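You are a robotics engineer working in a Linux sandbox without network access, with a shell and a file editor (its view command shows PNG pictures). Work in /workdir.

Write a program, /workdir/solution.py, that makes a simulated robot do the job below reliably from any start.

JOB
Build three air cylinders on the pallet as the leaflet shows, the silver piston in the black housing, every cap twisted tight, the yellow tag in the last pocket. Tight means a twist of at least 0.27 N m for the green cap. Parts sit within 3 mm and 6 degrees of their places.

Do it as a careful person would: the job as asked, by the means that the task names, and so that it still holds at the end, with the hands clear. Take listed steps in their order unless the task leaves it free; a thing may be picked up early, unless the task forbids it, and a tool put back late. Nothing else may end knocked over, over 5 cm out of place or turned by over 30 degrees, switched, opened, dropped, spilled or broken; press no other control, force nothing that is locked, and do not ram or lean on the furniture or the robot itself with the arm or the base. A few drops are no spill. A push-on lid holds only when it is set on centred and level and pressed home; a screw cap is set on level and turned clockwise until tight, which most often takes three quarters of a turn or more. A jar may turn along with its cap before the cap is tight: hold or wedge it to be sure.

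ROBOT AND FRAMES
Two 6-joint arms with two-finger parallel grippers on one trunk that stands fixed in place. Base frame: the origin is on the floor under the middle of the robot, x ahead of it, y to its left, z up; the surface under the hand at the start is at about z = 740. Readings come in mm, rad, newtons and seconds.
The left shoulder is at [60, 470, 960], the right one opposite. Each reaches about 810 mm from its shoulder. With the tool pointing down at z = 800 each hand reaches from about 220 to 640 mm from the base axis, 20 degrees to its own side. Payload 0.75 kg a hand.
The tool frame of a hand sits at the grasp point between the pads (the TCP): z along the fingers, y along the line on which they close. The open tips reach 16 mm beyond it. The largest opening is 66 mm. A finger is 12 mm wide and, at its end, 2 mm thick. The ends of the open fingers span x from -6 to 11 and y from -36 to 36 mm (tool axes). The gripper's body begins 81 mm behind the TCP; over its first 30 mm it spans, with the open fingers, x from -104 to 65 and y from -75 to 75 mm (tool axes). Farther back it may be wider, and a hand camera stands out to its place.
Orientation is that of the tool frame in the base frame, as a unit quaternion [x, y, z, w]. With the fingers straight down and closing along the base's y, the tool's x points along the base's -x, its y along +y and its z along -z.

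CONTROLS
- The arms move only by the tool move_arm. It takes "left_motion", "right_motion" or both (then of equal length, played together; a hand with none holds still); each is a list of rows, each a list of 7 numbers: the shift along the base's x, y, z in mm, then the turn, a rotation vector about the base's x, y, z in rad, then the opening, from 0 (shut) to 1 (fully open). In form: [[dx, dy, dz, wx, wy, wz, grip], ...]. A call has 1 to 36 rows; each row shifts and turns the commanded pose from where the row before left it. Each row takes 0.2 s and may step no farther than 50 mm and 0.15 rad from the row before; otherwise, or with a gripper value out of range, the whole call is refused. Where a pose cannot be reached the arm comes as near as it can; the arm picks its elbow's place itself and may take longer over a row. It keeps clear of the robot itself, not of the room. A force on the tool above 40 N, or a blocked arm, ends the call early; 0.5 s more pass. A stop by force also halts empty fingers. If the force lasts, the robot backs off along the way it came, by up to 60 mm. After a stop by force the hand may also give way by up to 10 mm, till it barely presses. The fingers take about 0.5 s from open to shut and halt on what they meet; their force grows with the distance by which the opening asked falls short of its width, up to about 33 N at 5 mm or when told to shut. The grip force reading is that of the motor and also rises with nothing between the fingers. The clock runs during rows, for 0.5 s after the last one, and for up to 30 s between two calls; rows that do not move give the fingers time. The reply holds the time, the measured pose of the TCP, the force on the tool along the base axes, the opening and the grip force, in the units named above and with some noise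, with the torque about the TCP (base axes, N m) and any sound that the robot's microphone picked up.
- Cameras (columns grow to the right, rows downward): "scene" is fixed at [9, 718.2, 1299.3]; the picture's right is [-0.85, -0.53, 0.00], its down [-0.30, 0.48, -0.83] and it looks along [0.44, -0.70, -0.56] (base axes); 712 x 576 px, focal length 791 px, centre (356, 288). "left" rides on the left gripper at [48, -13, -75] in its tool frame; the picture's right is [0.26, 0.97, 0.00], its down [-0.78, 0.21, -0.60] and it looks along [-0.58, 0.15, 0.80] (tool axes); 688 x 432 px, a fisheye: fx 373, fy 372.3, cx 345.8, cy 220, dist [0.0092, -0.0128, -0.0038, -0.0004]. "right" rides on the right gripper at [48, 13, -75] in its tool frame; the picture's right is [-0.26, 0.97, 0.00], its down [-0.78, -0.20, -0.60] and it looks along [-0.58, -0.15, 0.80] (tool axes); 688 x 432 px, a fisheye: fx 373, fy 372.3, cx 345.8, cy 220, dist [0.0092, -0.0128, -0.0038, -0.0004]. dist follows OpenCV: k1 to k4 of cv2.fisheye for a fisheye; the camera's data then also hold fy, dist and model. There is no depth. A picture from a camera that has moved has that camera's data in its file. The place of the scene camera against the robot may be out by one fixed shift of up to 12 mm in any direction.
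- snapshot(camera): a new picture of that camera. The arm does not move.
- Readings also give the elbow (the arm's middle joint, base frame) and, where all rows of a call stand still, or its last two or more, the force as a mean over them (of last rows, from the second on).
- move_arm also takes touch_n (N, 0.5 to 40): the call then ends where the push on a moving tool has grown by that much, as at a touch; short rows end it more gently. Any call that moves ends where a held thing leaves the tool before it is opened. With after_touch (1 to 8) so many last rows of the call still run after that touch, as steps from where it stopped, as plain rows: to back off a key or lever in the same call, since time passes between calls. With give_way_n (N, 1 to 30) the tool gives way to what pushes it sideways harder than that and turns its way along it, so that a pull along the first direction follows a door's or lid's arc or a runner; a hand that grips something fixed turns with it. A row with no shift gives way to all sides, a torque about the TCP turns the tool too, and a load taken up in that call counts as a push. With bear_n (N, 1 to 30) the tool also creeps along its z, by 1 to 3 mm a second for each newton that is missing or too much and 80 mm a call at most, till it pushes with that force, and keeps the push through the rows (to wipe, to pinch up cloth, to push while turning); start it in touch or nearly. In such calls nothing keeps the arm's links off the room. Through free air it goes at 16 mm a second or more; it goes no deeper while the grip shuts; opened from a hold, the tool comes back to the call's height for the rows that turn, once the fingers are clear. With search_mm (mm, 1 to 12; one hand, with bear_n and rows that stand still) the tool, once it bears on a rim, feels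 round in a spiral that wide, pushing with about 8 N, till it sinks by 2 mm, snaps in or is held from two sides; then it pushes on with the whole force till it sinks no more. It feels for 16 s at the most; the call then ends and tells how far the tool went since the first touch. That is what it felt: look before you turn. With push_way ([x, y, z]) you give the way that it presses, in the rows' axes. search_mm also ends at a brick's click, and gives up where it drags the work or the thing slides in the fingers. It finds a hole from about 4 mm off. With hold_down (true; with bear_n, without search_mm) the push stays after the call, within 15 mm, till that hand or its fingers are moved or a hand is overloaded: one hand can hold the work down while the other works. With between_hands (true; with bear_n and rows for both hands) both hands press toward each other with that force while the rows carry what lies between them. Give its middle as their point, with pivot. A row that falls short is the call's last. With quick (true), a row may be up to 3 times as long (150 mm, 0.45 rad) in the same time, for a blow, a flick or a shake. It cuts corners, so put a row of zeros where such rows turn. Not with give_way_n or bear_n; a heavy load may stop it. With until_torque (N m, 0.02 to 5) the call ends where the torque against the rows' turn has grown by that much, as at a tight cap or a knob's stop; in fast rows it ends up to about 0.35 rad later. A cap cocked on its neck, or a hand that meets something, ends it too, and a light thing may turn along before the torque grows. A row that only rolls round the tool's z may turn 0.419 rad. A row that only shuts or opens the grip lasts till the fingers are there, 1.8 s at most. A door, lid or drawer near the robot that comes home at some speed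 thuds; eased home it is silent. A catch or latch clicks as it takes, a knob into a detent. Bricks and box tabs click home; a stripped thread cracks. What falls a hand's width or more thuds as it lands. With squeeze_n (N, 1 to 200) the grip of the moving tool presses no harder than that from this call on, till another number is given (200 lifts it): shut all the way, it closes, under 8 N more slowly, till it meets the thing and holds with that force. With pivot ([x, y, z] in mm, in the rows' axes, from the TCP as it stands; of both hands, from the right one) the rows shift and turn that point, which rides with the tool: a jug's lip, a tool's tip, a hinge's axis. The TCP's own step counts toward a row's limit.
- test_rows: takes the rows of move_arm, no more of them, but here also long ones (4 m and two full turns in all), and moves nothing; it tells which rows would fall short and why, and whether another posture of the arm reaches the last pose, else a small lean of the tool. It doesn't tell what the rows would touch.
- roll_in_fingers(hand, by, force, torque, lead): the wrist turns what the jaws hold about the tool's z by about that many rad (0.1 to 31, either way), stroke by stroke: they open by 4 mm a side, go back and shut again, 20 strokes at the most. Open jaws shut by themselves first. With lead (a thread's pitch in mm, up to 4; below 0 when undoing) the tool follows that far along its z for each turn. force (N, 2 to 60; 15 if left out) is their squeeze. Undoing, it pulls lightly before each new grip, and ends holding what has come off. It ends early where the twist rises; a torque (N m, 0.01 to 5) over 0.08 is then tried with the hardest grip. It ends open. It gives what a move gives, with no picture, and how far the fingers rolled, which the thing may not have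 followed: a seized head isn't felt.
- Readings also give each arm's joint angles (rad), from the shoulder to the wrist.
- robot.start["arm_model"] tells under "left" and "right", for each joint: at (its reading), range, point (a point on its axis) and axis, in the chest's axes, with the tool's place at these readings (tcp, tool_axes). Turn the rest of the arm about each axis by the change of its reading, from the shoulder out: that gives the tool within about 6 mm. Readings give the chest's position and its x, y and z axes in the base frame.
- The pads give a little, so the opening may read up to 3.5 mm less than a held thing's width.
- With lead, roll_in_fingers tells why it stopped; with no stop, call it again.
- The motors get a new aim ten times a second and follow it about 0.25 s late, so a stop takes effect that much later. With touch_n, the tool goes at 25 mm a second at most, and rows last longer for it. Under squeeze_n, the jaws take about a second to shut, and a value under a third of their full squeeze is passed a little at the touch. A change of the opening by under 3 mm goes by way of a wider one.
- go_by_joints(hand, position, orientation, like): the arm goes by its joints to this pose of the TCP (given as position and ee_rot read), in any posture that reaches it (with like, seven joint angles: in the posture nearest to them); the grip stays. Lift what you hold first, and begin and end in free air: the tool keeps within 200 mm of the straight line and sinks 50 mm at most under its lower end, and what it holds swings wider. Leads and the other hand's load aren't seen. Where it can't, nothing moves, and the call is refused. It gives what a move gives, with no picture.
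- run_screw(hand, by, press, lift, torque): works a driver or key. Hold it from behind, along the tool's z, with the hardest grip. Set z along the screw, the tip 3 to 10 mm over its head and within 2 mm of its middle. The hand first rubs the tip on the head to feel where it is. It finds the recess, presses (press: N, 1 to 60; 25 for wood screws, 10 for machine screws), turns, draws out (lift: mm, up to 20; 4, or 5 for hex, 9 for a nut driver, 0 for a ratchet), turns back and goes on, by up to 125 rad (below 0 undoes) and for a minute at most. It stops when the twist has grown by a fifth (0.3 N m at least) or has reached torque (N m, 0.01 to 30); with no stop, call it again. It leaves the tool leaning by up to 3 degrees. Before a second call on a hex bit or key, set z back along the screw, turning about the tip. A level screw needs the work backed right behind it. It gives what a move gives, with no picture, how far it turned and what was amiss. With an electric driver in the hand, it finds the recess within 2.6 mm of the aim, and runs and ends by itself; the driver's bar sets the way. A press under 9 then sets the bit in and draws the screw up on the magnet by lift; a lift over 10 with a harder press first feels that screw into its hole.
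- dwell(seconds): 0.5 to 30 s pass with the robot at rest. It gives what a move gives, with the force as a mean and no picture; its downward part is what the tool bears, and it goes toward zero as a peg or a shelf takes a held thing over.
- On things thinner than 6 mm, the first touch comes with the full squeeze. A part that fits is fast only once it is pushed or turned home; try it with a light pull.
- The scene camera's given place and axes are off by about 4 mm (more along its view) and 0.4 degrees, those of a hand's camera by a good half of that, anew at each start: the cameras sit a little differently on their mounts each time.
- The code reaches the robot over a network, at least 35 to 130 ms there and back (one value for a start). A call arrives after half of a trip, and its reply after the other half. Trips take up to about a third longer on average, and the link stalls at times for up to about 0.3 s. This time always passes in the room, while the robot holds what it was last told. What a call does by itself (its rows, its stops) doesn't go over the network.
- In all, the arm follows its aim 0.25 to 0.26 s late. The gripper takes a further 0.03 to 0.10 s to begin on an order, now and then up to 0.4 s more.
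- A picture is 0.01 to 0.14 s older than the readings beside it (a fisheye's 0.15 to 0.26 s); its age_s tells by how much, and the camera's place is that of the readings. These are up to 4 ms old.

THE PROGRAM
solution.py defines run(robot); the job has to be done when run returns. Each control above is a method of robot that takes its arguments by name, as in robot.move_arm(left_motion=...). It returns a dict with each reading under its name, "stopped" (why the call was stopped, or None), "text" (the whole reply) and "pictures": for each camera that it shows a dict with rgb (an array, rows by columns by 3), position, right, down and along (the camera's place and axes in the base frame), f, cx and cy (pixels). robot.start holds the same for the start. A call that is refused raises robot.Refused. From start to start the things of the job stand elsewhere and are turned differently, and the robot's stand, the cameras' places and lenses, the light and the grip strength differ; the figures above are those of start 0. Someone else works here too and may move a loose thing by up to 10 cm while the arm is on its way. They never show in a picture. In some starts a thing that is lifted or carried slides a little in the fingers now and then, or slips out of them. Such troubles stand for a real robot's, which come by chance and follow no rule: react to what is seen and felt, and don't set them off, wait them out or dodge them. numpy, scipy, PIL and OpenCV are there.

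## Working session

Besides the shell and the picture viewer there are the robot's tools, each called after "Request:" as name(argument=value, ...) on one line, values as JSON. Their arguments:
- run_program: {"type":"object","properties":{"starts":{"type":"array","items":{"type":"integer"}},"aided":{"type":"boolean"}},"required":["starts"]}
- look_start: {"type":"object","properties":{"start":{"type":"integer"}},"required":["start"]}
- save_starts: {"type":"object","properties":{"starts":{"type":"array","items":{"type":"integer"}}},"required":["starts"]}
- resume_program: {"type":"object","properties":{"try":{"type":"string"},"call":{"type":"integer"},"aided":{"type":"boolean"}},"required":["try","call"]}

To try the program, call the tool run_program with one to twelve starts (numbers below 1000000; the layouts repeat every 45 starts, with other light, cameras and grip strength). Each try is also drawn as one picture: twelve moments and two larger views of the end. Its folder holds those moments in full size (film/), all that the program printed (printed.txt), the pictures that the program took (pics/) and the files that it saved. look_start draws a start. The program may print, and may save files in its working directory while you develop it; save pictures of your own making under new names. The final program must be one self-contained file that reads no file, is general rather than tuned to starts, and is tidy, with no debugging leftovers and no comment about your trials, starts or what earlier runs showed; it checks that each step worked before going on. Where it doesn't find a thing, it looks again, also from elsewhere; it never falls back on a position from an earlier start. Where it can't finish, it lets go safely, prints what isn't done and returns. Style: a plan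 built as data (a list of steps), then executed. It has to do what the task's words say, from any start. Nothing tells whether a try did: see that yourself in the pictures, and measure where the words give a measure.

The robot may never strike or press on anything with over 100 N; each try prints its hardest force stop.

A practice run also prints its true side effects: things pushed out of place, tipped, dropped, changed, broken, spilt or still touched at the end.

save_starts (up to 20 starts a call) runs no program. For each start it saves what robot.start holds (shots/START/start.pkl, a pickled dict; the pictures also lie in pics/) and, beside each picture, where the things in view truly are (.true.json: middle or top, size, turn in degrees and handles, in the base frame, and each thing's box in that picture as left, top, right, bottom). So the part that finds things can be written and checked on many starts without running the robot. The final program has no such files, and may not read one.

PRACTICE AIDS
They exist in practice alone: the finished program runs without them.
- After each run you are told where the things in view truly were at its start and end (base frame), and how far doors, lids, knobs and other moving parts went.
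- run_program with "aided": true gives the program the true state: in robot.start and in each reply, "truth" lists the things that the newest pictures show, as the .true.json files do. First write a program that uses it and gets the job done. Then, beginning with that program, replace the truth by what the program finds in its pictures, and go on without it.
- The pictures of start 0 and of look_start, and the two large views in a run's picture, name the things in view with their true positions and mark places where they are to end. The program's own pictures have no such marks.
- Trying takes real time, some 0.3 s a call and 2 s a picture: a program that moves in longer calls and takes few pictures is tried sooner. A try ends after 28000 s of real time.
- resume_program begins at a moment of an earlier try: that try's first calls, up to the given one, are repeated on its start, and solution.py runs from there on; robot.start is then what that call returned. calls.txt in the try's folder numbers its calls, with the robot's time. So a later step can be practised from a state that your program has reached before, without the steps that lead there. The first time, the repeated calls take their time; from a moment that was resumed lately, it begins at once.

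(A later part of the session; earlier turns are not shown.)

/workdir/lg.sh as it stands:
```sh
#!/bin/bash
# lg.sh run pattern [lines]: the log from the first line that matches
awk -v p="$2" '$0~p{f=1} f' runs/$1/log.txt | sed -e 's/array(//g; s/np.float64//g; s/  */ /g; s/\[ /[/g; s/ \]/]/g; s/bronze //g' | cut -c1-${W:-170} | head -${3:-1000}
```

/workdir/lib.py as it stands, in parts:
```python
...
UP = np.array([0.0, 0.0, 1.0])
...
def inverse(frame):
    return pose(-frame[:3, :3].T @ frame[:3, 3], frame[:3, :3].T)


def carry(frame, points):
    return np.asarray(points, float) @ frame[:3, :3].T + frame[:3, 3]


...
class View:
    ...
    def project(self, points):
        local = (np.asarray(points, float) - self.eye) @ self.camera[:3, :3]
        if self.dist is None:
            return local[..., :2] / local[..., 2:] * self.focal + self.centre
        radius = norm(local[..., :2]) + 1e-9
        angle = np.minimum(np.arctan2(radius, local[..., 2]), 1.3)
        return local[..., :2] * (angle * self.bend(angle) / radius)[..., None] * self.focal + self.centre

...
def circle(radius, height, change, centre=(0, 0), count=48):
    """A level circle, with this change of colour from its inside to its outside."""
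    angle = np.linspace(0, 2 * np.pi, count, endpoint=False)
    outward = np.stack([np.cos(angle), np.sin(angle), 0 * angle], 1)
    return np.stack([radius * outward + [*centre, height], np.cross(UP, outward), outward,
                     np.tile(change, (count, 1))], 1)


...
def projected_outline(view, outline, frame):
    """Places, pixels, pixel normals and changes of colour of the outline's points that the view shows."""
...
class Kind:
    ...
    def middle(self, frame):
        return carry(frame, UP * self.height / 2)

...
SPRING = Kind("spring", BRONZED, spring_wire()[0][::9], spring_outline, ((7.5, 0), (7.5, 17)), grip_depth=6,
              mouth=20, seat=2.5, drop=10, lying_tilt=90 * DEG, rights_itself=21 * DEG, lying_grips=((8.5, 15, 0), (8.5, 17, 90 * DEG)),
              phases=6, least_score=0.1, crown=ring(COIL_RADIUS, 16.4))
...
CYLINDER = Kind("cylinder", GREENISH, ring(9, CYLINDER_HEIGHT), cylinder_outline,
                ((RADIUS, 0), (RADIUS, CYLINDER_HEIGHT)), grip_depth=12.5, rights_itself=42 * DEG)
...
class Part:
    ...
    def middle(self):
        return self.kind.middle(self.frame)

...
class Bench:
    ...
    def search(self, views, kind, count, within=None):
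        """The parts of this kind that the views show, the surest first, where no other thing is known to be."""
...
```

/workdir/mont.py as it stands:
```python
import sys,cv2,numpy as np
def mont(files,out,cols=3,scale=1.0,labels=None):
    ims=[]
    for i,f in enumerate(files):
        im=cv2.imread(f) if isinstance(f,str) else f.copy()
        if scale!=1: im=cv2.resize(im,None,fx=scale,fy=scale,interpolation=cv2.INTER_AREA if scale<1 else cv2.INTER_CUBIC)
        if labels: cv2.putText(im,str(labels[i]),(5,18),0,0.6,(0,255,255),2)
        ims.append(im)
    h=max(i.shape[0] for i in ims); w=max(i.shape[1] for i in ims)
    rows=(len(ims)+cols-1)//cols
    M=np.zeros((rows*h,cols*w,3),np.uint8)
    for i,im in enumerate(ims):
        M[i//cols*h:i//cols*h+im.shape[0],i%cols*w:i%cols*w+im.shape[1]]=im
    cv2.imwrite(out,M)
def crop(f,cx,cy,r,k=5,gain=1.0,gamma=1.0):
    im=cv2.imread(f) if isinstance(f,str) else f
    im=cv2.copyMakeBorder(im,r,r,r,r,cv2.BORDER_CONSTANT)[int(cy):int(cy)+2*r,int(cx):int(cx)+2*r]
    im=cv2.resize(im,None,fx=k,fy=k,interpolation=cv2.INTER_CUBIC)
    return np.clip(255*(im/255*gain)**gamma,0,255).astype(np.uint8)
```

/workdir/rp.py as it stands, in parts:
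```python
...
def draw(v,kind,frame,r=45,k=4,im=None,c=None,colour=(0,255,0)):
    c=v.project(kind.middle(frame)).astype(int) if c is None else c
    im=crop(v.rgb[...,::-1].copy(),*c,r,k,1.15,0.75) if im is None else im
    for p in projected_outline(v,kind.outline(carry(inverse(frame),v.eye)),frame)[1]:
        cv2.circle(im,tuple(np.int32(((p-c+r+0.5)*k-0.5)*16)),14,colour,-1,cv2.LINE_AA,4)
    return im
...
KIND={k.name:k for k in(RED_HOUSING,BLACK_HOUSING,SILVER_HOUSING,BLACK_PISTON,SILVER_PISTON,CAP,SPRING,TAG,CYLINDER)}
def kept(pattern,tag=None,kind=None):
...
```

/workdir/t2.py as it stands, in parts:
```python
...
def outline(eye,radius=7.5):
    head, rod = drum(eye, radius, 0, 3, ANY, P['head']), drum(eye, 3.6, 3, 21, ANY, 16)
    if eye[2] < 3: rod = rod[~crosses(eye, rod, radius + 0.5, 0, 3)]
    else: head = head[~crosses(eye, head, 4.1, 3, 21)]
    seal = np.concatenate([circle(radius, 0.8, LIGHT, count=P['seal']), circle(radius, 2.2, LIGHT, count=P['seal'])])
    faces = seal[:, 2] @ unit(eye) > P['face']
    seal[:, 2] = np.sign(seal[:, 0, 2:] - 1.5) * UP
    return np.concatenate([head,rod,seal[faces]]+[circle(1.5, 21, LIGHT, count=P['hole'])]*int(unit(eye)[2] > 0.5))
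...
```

View /workdir/v/a.png

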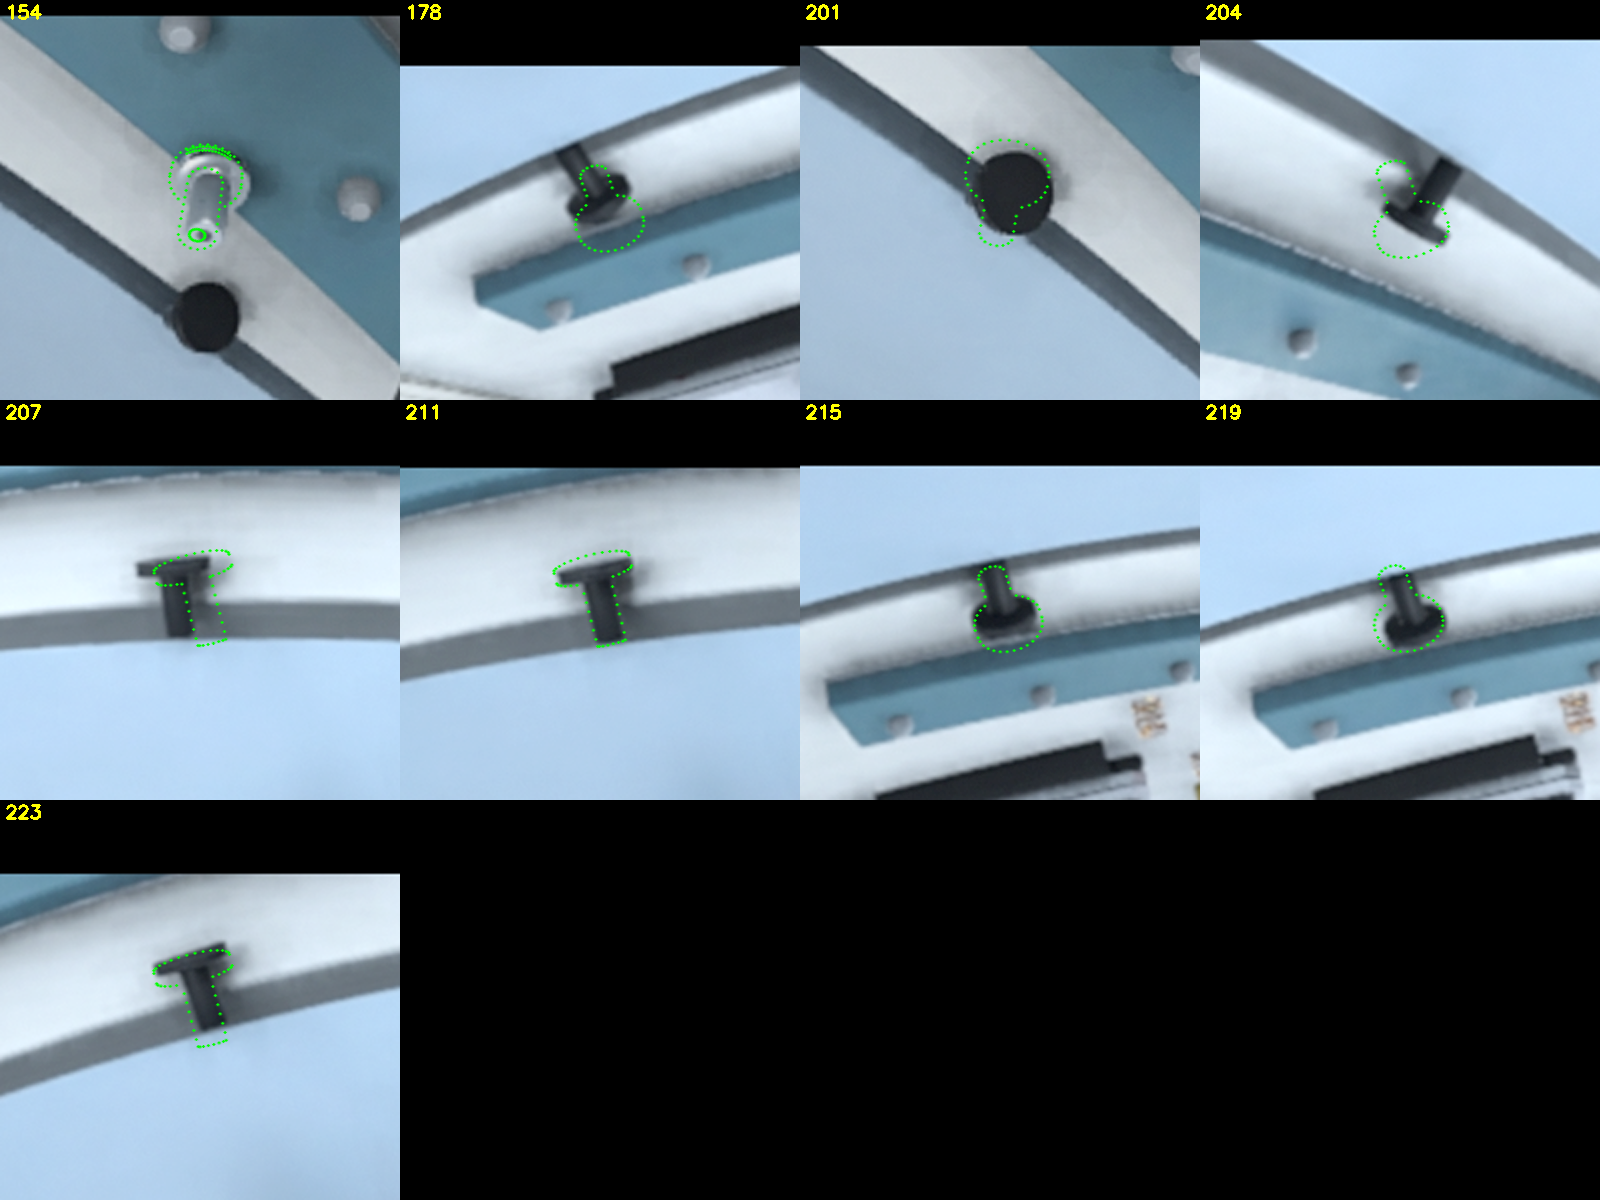

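```bash
cd /workdir; grep -H " check " runs/036_start*/log.txt | sed -e 's/runs.036_start//; s/.log.txt//; s/  */ /g' | grep -E "spring|piston" | awk -F']' '{split($2,a," "); if (a[1]<0.95) print $1"]",a[1]}' | cut -c1-120; cat > t.py <<'EOF'
from rp import *
ims=[];labs=[]
for s in (9,7):
  for v in kept('036_start%d'%s,('check',),('spring',)):
    kind=KIND[v.k['outer']]
    im=draw(v,kind,v.k['frame'],r=70,k=2); c=v.project(kind.middle(v.k['frame'])).astype(int)
    for p in v.project(carry(v.k['frame'],SPRING.crown+UP*6.5)): cv2.circle(im,tuple(np.int32(((p-c+70+0.5)*2-0.5))),2,(0,0,255),-1)
    ims.append(im); labs.append('%d %d'%(s,v.n))
mont(ims,'v/a.png',5,labels=labs)
EOF
python t.py
```

```text
9:481 check spring None 0.26 37 99 [ 5.63 -1.29 4.13 -0.44 -0.4 0. ] 0.88Traceback (most recent call last):
  File "/workdir/t.py", line 6, in <module>
    im=draw(v,kind,v.k['frame'],r=70,k=2); c=v.project(kind.middle(v.k['frame'])).astype(int)
  File "/workdir/rp.py", line 14, in draw
    im=crop(v.rgb[...,::-1].copy(),*c,r,k,1.15,0.75) if im is None else im
       ~~~~^^^^^^^^^^^^^^^^^^^^^^^^^^^^^^^^^^^^^^^^^
  File "/workdir/mont.py", line 18, in crop
    im=cv2.resize(im,None,fx=k,fy=k,interpolation=cv2.INTER_CUBIC)
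cv2.error: OpenCV(4.12.0) /io/opencv/modules/imgproc/src/resize.cpp:4208: error: (-215:Assertion failed) !ssize.empty() in function 'resize'
```

```bash
cd /workdir; grep -h " check spring" runs/036_start[79]/log.txt | sed -e 's/  */ /g' | cut -c1-200;  cat > t.py <<'EOF'
from rp import *
ims=[];labs=[]
for s in (9,7):
  for v in kept('036_start%d'%s,('check',),('spring',)):
    kind=KIND[v.k['outer']]; im=v.rgb[...,::-1].copy()
    for p in projected_outline(v,kind.outline(carry(inverse(v.k['frame']),v.eye)),v.k['frame'])[1]: cv2.circle(im,tuple(np.int32(p)),1,(0,255,0),-1)
    ims.append(im); labs.append('%d %d'%(s,v.n))
mont(ims,'v/a.png',4,0.6,labels=labs)
EOF
python t.py
```

```text
287 check spring (39, 66) 0.71 148 166 [-1.31 4.21 -1.45 -0.46 -0.38 -0. ] 1.00 red housing [468, 64, 783] y54.0 t0 | black piston [467, 64, 784] y-72.0 t0 | bronze spring [468, 63, 786] y12.0 t0
289 check spring None 0.57 111 120 [-1.41 5.04 -0.73 0.95 1.04 0. ] 1.00 red housing [468, 64, 783] y54.0 t0 | black piston [467, 64, 784] y-72.0 t0 | bronze spring [468, 63, 786] y12.0 t0
319 check spring (34, 53) 0.29 102 169 [ 5.72 3.23 -0.39 -1.36 1.27 -0. ] 1.00 black housing [460, -56, 783] y62.0 t0 | silver piston [460, -55, 784] y49.0 t0 | bronze spring [461, -55, 786] y73.0 t0
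321 check spring (41, 44) 0.33 103 168 [ 5.42 3.14 -0.78 -1.63 2.05 -0. ] 1.00 black housing [460, -56, 783] y62.0 t0 | silver piston [460, -55, 784] y49.0 t0 | bronze spring [461, -55, 786] y73.0 t0
323 check spring None 0.36 103 155 [ 5.58 3.48 -1.15 0.74 2.38 0. ] 1.00 black housing [460, -56, 783] y62.0 t0 | silver piston [460, -55, 784] y49.0 t0 | bronze spring [461, -55, 786] y73.0 t0
325 check spring None 0.35 98 150 [ 5.67 3.19 -1.08 -2.69 0.71 0. ] 1.00 black housing [460, -56, 783] y62.0 t0 | silver piston [460, -55, 784] y49.0 t0 | bronze spring [461, -55, 786] y73.0 t0
452 check spring None 0.73 158 180 [ 0.98 3.14 -1.01 0.44 -0.35 0. ] 1.00 red housing [549, 78, 783] y-3.0 t0 | black piston [548, 78, 784] y-50.0 t0 | bronze spring [548, 77, 786] y-61.0 t0
475 check spring (37, 55) 0.33 95 169 [ 7.2 2.57 -0.25 -0.88 0.76 -0. ] 1.00 black housing [534, -40, 783] y124.0 t0 | silver piston [535, -40, 784] y137.0 t0 | bronze spring [535, -39, 786] y134.0 t0
477 check spring (34, 34) 0.27 84 125 [ 7.25 2.57 -0.34 -0.9 1.54 0. ] 1.00 black housing [534, -40, 783] y124.0 t0 | silver piston [535, -40, 784] y137.0 t0 | bronze spring [535, -39, 786] y134.0 t0
479 check spring None 0.31 86 140 [ 6.36 2.13 -0.62 0.16 1.35 -0. ] 1.00 black housing [534, -40, 783] y124.0 t0 | silver piston [535, -40, 784] y137.0 t0 | bronze spring [535, -39, 786] y134.0 t0
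481 check spring None 0.26 37 99 [ 5.63 -1.29 4.13 -0.44 -0.4 0. ] 0.88 black housing [534, -40, 783] y124.0 t0 | silver piston [535, -40, 784] y137.0 t0 | bronze spring [535, -39, 786] y134.0 t0
```

View /workdir/v/a.png

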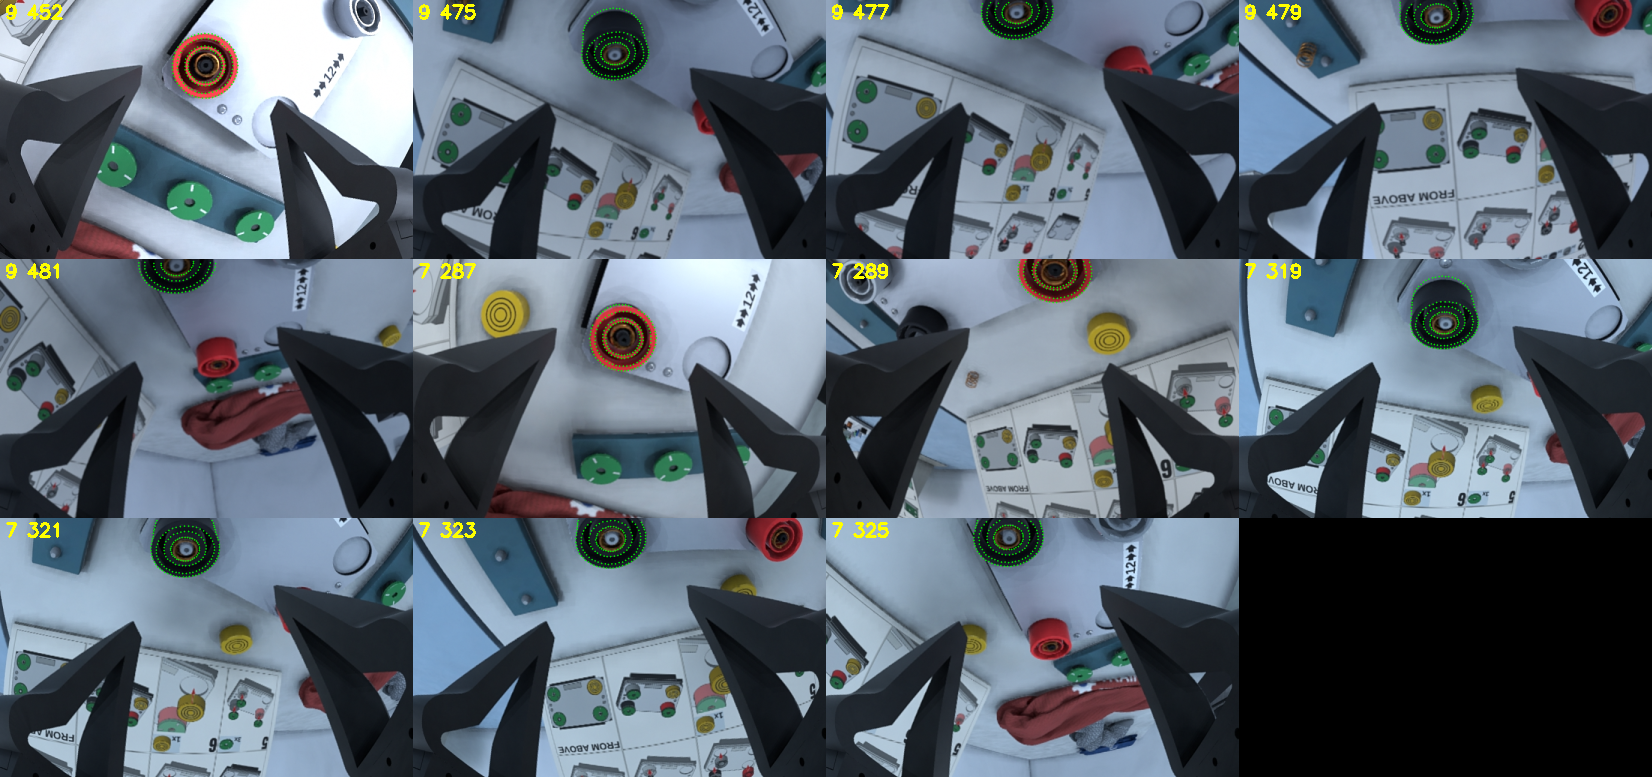

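```bash
cd /workdir; grep -B4 "cylinder is no longer" runs/036_start11/log.txt runs/036_start5/log.txt -h | cut -c1-130;  grep -B1 -A1 "^loose" runs/036_start2/log.txt | grep -A2 "sight cyl" | cut -c1-130; grep -B2 "cap is not to be" runs/036_start5/log.txt | cut -c1-150;  cat > t.py <<'EOF'
from rp import *
ims=[];labs=[]
def add(s,tag,kind,ns):
  for v in kept('036_start%d'%s,(tag,),(kind,)):
    if ns(v.n):
        im=v.rgb.copy(); im[~v.free]=im[~v.free]*0.7+[0,0,40]; v.rgb=im
        ims.append(draw(v,CYLINDER,v.k['frame'],r=100,k=2)); labs.append('%d %d'%(s,v.n))
add(2,'sight','cylinder',lambda n:n<480 and n>400)
add(5,'cap','cylinder',lambda n:415<n<440)
add(5,'sight','cylinder',lambda n:600<n<680)
mont(ims,'v/a.png',4,labels=labs)
EOF
python t.py
```

```text
284 plan cylinder 0.5 left [-0. 10. -0. 10.] None
 sight cylinder 0.70 (array([464.79,  67.69, 785.4 ]), array([ 0.81, -3.25,  0.  ]), 0) red housing [465, 68, 783] y-136.0 t0 | bl
  refine 31 76 [-0.39  0.36  0.34 -0.01  0.01 -0.  ] [464.41  68.04 785.74]
  refine 24 76 [-0.01  0.22 -0.29 -0.01  0.01 -0.  ] [464.4   68.26 785.45]
288 SETBACK the cylinder is no longer under the hand
--
627 plan cylinder 1.8 right [30. 10. 45. 10.] None
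 sight cylinder 0.69 (array([490.33, -45.33, 785.4 ]), array([3.25, 3.25, 0.  ]), 0) black housing [479, -49, 783] y163.0 t0 | sil
  refine 43 76 [-1.52 -1.24  1.93 -0.01 -0.02 -0.  ] [488.8  -46.57 787.33]
  refine 26 76 [ 0.18  0.22  0.47 -0.02  0.01 -0.  ] [488.98 -46.35 787.8 ]
632 SETBACK the cylinder is no longer under the hand
420  cylinder 0.65 64 76 [-1.54 -0.17 -1.98  3.73  4.51  0.01] THETA 56 dz 13 tilt 7 7 housing yaw 44.0
426  cylinder 0.47 37 76 [ 0.67 -1.32 -0.16  1.32  0.22  0.01] THETA 56 dz 12 tilt 7 7 housing yaw 44.0
426 RETRY the cap is not to be seen
431  cylinder 0.65 43 76 [-0.37 -1.89 -0.46  0.2   1.95 -0.  ] THETA 56 dz 13 tilt 7 7 housing yaw 44.0
437  cylinder 0.48 26 72 [ 0.06 -1.65 -0.45  0.63  1.06  0.  ] THETA 56 dz 12 tilt 7 7 housing yaw 44.0
437 RETRY the cap is not to be seen
442  cylinder 0.63 48 76 [ 0.27 -1.88 -0.35  0.42  1.29  0.  ] THETA 56 dz 12 tilt 7 7 housing yaw 44.0
446  cylinder 0.47 32 71 [ 0.45 -1.79 -0.32  0.66  0.58  0.01] THETA 56 dz 12 tilt 7 7 housing yaw 44.0
446 RETRY the cap is not to be seen
451  cylinder 0.58 44 76 [ 0.27 -1.99 -0.15  0.46  1.12  0.  ] THETA 56 dz 12 tilt 7 7 housing yaw 44.0
455  cylinder 0.45 32 72 [ 1.22 -1.67 -0.19  0.81 -0.11  0.01] THETA 56 dz 13 tilt 7 7 housing yaw 44.0
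455 RETRY the cap is not to be seen
459 SETBACK the cap is not to be seen
```

View /workdir/v/a.png

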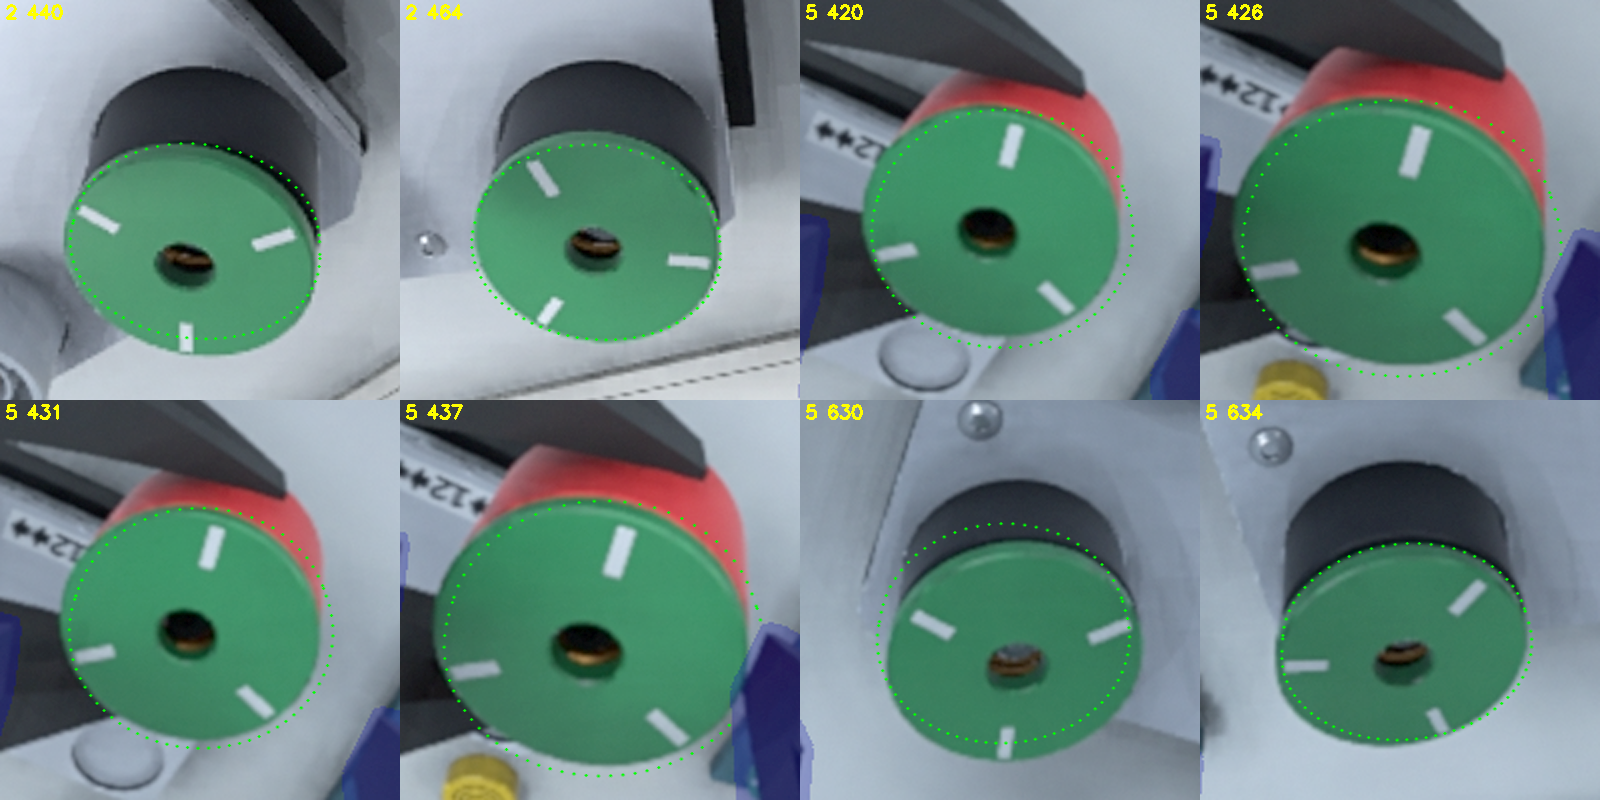

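```bash
cd /workdir; W=150 ./lg.sh 036_start5 "tighten the cylinder .back left" 26;  W=150 ./lg.sh 036_start2 "fit the green cap .back right" 22 | tail -9; grep -h "check green" runs/036*/log.txt | sed -e 's/  */ /g' | cut -c1-130 | cut -d' ' -f5-
```

```text
===== tighten the cylinder (back left pocket) call 329 sim 549 real 1060
329 plan cylinder 0.8 left [-60. 10. -45. 10.] None
 sight cylinder 0.69 ([502.23, 69.49, 785.4]), [1.62, -3.25, 0.]), 0) red housing [494, 69, 783] y-19.0 t0 | spring [493, 70, 786] y17.0 t0 | black pi
 refine 48 76 [-1.44 1.29 2.88 -0.03 -0.02 -0.] [500.79 70.79 788.28]
 refine 47 76 [-0.4 0.41 0.41 -0.03 -0.02 0.] [500.38 71.21 788.69]
337 pick error [-1.07 -0.21 -0.25] opening 50.8
338 shut 38.7 [8. 0.21 32.54]
 held cylinder 0.38 39 49 [-1.25 -0.17 -1.42 0.66 -3.76 -0.07] [6.75 0.04 31.12]
345 side 58 74 [-0.09 5.94 4.19 0.43 1.83 0.01]
347 side 56 74 [0.01 -0.57 0.34 0.41 0.9 0.]
353 side error [-2.38 -0.8 -0.29] proud 3.3
359 cylinder 0.72 74 76 [-0.87 0.08 -1.48 1.19 2.56 0.] THETA -3 dz 13 tilt 1 1 housing yaw 48.0
362 cylinder 0.71 74 76 [-1.1 0.32 -1.4 0.78 3.27 0.] THETA -3 dz 13 tilt 1 1 housing yaw 48.0
362 regrip error [0.45 0.12 0.02]
363 shut 39.4
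368 cylinder 0.67 75 76 [-1.26 0.14 -1.67 -0.42 3.59 -0.] THETA -4 dz 13 tilt 1 1 housing yaw 47.0
376 cylinder 0.60 76 76 [-1.36 0.59 -1.75 0.05 3.82 -0.] THETA -4 dz 13 tilt 1 1 housing yaw 47.0
376 regrip error [-0.08 1.22 -0.09]
383 cylinder 0.61 74 76 [-1.21 0.44 -1.68 -0.07 3.67 -0.] THETA -4 dz 13 tilt 1 1 housing yaw 47.0
383 regrip error [-0.11 0.57 -1.77]
390 cylinder 0.65 74 76 [-1.44 0.42 -1.34 -0.24 3.73 -0.] THETA -4 dz 13 tilt 1 1 housing yaw 47.0
390 regrip error [1.04 -0.33 2.11]
393 cylinder 0.62 76 76 [-1.46 0.13 -1.52 -0.51 3.86 -0.01] THETA -4 dz 13 tilt 1 1 housing yaw 47.0
393 regrip error [0.34 -0.04 0.64]
394 shut 38.8
415 TWIST 9 8 8 9 3 4 7 9 9 10 14 24 22 32 34 29 33 36 47 59 
 sunk [0.8 0.13 0.11] [-2. 2.1 4.7]
438 check green cap (42, 59) 0.65 68 76 [-0.52 0.53 2.92 -1.28 -7.25 -0.] 1.00 THETA -3 dz 16 tilt 0 8 housing yaw -22.0
===== tighten the cylinder (back right pocket) call 438 sim 688 real 1426
438 plan cylinder 1.4 left [-75. 20. -60. 20.] None
 sight cylinder 0.54 ([493.7 , 23.94, 785.4]), [0.81, -3.25, 0.]), 0) black housing [492, 35, 783] y-22.0 t0 | silver piston [493, 36, 784] y12.0 t0 |
 refine 24 76 [-0.49 1.31 0.91 -0.01 -0.01 -0.] [493.2 25.25 786.31]
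loose 
 cylinder [491.47 27.92 789.4] tilt 0 0.37
462 plan cylinder 2.0 left [-45. 20. -45. 20.] None
None 0.70 75 76 [-0.07 -1.6 1.64 2.76 2.88 -0. ] 1.00 THETA 14 dz 16 tilt 0 4 housing yaw 80.0
None 0.63 67 76 [-0.5 -0.07 3.24 2.15 4.04 -0. ] 1.00 THETA 1 dz 16 tilt 0 5 housing yaw 43.0
(38, 39) 0.47 62 76 [ 2.01 -0.61 3.08 -5.16 -2.85 0. ] 1.00 THETA 2 dz 16 tilt 0 6 housing yaw 39.0
None 0.71 69 76 [-1.23 -3.41 2.08 -5.59 2.44 0. ] 1.00 THETA 2 dz 16 tilt 0 6 housing yaw -136.0
None 0.72 71 76 [-0.41 0.88 -0.18 -0.22 -0. -0. ] 1.00 THETA 5 dz 13 tilt 0 0 housing yaw 97.0
(78, 78) 0.59 65 76 [ 0.83 -0.33 1.96 -0.04 5.09 -0. ] 1.00 THETA -2 dz 16 tilt 0 6 housing yaw -74.0
None 0.72 74 76 [-0.01 -0.21 -0.6 -0.15 0.33 -0. ] 1.00 THETA 2 dz 13 tilt 0 0 housing yaw -154.0
None 0.72 75 76 [ 1.34 2.24 3.5 5.38 -2.08 -0. ] 1.00 THETA 2 dz 16 tilt 0 4 housing yaw 1.0
None 0.53 66 76 [-2.59 0.72 3.43 4.96 2.15 -0. ] 1.00 THETA -2 dz 16 tilt 0 6 housing yaw 91.0
(48, 48) 0.75 76 76 [-1.41 0.16 0.08 -1.34 1.3 -0. ] 1.00 THETA 0 dz 13 tilt 0 0 housing yaw -119.0
(42, 59) 0.65 68 76 [-0.52 0.53 2.92 -1.28 -7.25 -0. ] 1.00 THETA -3 dz 16 tilt 0 8 housing yaw -22.0
None 0.60 67 76 [ 0.46 -0.69 1.72 2.68 1.99 0. ] 1.00 THETA 0 dz 16 tilt 0 4 housing yaw 52.0
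None 0.72 75 76 [-1.32 -1.87 3.23 -4.47 0.88 0. ] 1.00 THETA 0 dz 16 tilt 0 5 housing yaw 32.0
None 0.73 76 76 [-1.34 -0.13 0.24 -0.12 0.02 0. ] 1.00 THETA -3 dz 13 tilt 0 0 housing yaw -93.0
None 0.73 73 76 [ 0.41 -0.42 -0.07 0.16 -0.01 0. ] 1.00 THETA 1 dz 13 tilt 0 0 housing yaw 121.0
(40, 40) 0.74 76 76 [-0.23 0. 2.07 -4.21 -4.56 0.01] 1.00 THETA -1 dz 16 tilt 0 6 housing yaw -49.0
None 0.72 69 76 [-1.15 0.39 1.95 1.77 3.55 0. ] 1.00 THETA -1 dz 16 tilt 0 4 housing yaw 81.0
None 0.74 72 72 [ 0.46 -0.29 0.95 0.11 -0.33 0. ] 1.00 THETA 0 dz 13 tilt 0 0 housing yaw -95.0
None 0.72 73 76 [ 0.16 -1.64 2.82 -3.36 -1.54 0. ] 1.00 THETA -3 dz 16 tilt 0 4 housing yaw -19.0
None 0.67 50 76 [ 0.07 -1.68 4.07 0.09 -1.26 0. ] 1.00 THETA -4 dz 16 tilt 0 4 housing yaw 163.0
(41, 41) 0.71 67 76 [ 1.79 -0.2 1.88 3.8 -0.29 -0. ] 1.00 THETA -1 dz 16 tilt 0 4 housing yaw 17.0
(40, 40) 0.60 50 76 [-0.18 -3.04 1.44 -1.77 3.94 0.01] 1.00 THETA 0 dz 16 tilt 0 5 housing yaw -166.0
None 0.72 72 72 [-1.2 1.1 3.6 2.88 2.64 0.01] 1.00 THETA 0 dz 16 tilt 0 4 housing yaw 14.0
(53, 53) 0.73 75 76 [-0.77 0.52 3.27 -0.6 2.24 -0. ] 1.00 THETA -1 dz 16 tilt 0 4 housing yaw 156.0
None 0.75 76 76 [ 0.57 -1.58 -0.3 -1.15 1.76 0. ] 1.00 THETA 0 dz 13 tilt 0 0 housing yaw -99.0
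None 0.71 73 76 [-1.1 0.19 2.08 3.63 1.65 0. ] 1.00 THETA 0 dz 16 tilt 0 5 housing yaw 122.0
None 0.73 71 76 [ 0.5 -1.57 0.57 2.44 -0.55 0. ] 1.00 THETA 0 dz 13 tilt 0 0 housing yaw -64.0
```

```bash
cd /workdir; cat > tw.py <<'EOF'
"""twist sequences"""
import sys,glob,re
for f in sorted(glob.glob(f'/workdir/runs/{sys.argv[1]}*/log.txt')):
    s='';last=''
    for l in open(f):
        if l.startswith('=====') and s: print(f.split('/')[-2][9:],s); s=''
        m=re.search(r'THETA (-?\d+) dz (\d+) tilt (\d+) (\d+)',l)
        if m: last='%s/%s/%s,%s'%m.groups()
        if l.startswith('===== tighten'): s=last+' '; last=''; first=True
        if not s: continue
        if re.match(r'\d+  cylinder',l) and first: s+='> '+last+' '; first=False
        if 'regrip error' in l: err=re.findall(r'-?\d+\.?\d*',l.split('[')[1])
        if re.match(r'\d+  shut',l): first=True; s+='S%s '%l.split()[2] 
        if 'TWIST' in l: s+='z%s '%err[2]+('NO ' if 'no stop' in l else 'OK '); 
EOF
python tw.py 036
```

```text
1 14/16/0,4 S38.8 > 13/16/1,4 S38.9 > 15/13/1,1 S38.5 z-0.06 OK > 12/13/2,2 S39.1 
1 1/16/0,5 S38.5 > 2/16/1,5 S38.3 > 8/15/1,5 S38.4 z-0.68 NO > 25/16/1,5 S38.7 > 24/16/1,6 S38.4 > 23/16/1,5 S38.2 z0.06 NO > 38/15/1,5 S39.0 > 33/16/1,3 S38.4 > 34/15/1,3 S38.7 z0.3 NO > 49/13/1,1 S38.8 > 49/13/2,2 S38.6 > 49/13/2,2 S38.8 z0.03 OK > 85/13/2,2 S38.9 
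1 2/16/0,6 S38.7 > 2/15/1,4 S38.8 > 5/13/1,1 S38.3 z0.28 OK > 65/13/1,1 S39.0 
11 2/16/0,6 S38.6 > 2/16/1,5 S38.3 > 2/16/1,5 S38.7 z0.18 NO > 19/13/1,1 S38.5 > 19/13/1,1 S39.0 > 19/13/2,2 S38.9 z0.24 OK > 79/13/1,1 S38.5 
11 5/13/0,0 S39.1 > 5/13/0,0 S39.0 > 4/13/0,0 S38.3 z-0.23 OK > 65/12/0,0 S38.8 
11 -2/16/0,6 S38.9 > -2/13/1,1 S39.0 > -2/13/1,1 S38.6 z0.2 OK > 57/13/1,1 S39.1 
13 2/13/0,0 S39.2 > 1/13/1,1 S39.0 > 1/13/1,1 S38.6 z-0.38 OK > 61/13/1,1 S38.9 
13 2/16/0,4 S38.2 > 3/13/1,1 S38.8 > 3/13/1,1 S38.8 z0.7 OK > 63/12/1,1 S38.8 
13 -2/16/0,6 S38.8 > -3/16/0,5 S38.7 > -3/16/0,5 S38.9 z-0.51 NO > 12/13/0,0 S39.0 > 12/13/1,1 S38.6 > 12/13/1,1 S38.4 z0.6 OK > 57/13/1,1 S38.5 
2 0/13/0,0 S38.5 > 1/13/0,0 S38.6 > 1/13/0,0 S38.2 z-0.05 OK > 61/12/1,1 S38.8 
2 -3/16/0,8 S39.1 > -2/16/1,9 S38.4 > -2/13/1,1 S38.3 z-0.08 OK > 58/13/1,1 S38.9 
2 0/16/0,4 S39.0 > 0/15/0,4 S39.1 > 0/15/0,4 S38.3 z0.32 NO > 16/16/0,4 S39.0 > 16/13/0,0 S38.9 > 16/13/1,1 S38.3 z0.09 OK > -29/12/1,1 S38.8 
3 0/16/0,5 S38.7 > -1/13/1,1 S39.0 > -1/13/1,1 S38.6 z-0.68 OK > -21/12/1,1 S39.0 
3 -3/13/0,0 S38.8 > -3/13/1,1 S38.8 > -3/13/1,1 S38.3 z0.04 OK > 57/13/1,1 S39.1 
3 1/13/0,0 S38.8 > 0/13/1,1 S38.9 > 0/12/2,2 S38.7 z0.08 OK > 60/12/1,1 S39.0 
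4 -1/16/0,6 S38.9 > -1/15/0,5 S38.9 > -1/16/0,6 S38.2 z-0.21 NO > 13/13/1,1 S39.0 > 13/13/1,1 S39.2 > 13/13/1,1 S38.2 z0.37 OK > 74/12/0,0 S38.8 
4 -1/16/0,4 S38.7 > -2/15/0,4 S38.8 > -2/15/0,4 S38.3 z0.1 OK > 35/13/1,1 S39.0 
4 0/13/0,0 S38.7 > 0/13/0,0 S38.5 > 0/12/1,1 S38.2 z0.1 OK > 60/12/1,1 S39.2 
5 -3/16/0,4 S38.7 > -3/13/1,1 S39.4 > -4/13/1,1 S38.8 z0.64 OK > 56/13/7,7 S38.6 > 57/12/0,0 S38.9 > 57/13/0,0 S38.2 z0.12 OK > 56/13/1,1 S38.3 z0.14 OK > 56/13/1,1 S38.5 z0. OK > 56/13/0,0 S38.8 
5 -4/16/0,4 S38.6 > -5/15/0,4 S38.9 > -5/15/0,4 S38.0 z-0.17 NO > 10/13/2,2 S38.8 > 10/13/1,1 S38.9 > 10/13/1,1 S38.0 z-0.38 OK > 69/13/2,2 S38.8 
5 -1/16/0,4 S39.1 > -1/16/0,4 S39.3 > -2/16/0,4 S38.2 z0.22 OK > -20/13/0,0 S39.0 
6 0/16/0,5 S39.0 > 0/16/0,4 S39.0 > 0/13/0,0 S38.4 z-0.02 OK > 59/13/0,0 S39.0 
6 0/16/0,4 S38.6 > 1/13/0,0 S38.7 > 1/12/0,0 S38.1 z-0.59 OK > 61/13/0,0 S38.8 
6 -1/16/0,4 S39.0 > -1/15/0,4 S38.9 > -1/13/1,1 S38.6 z-0.47 OK > 59/13/1,1 S38.7 
8 0/13/0,0 S39.0 > 0/13/0,0 S38.9 > 0/13/0,0 S38.6 z-0.21 OK > 60/13/0,0 S38.9 
8 0/16/0,5 S38.8 > 0/16/1,4 S39.0 > 6/16/1,7 S38.4 z-0.15 NO > 22/13/1,1 S39.1 > 22/13/1,1 S38.8 > 22/12/1,1 S38.3 z-0.28 OK > 68/12/1,1 S39.0 
8 0/13/0,0 S39.0 > 1/13/1,1 S39.4 > 1/13/1,1 S38.0 z0.1 OK > 61/12/4,4 S39.3 
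```

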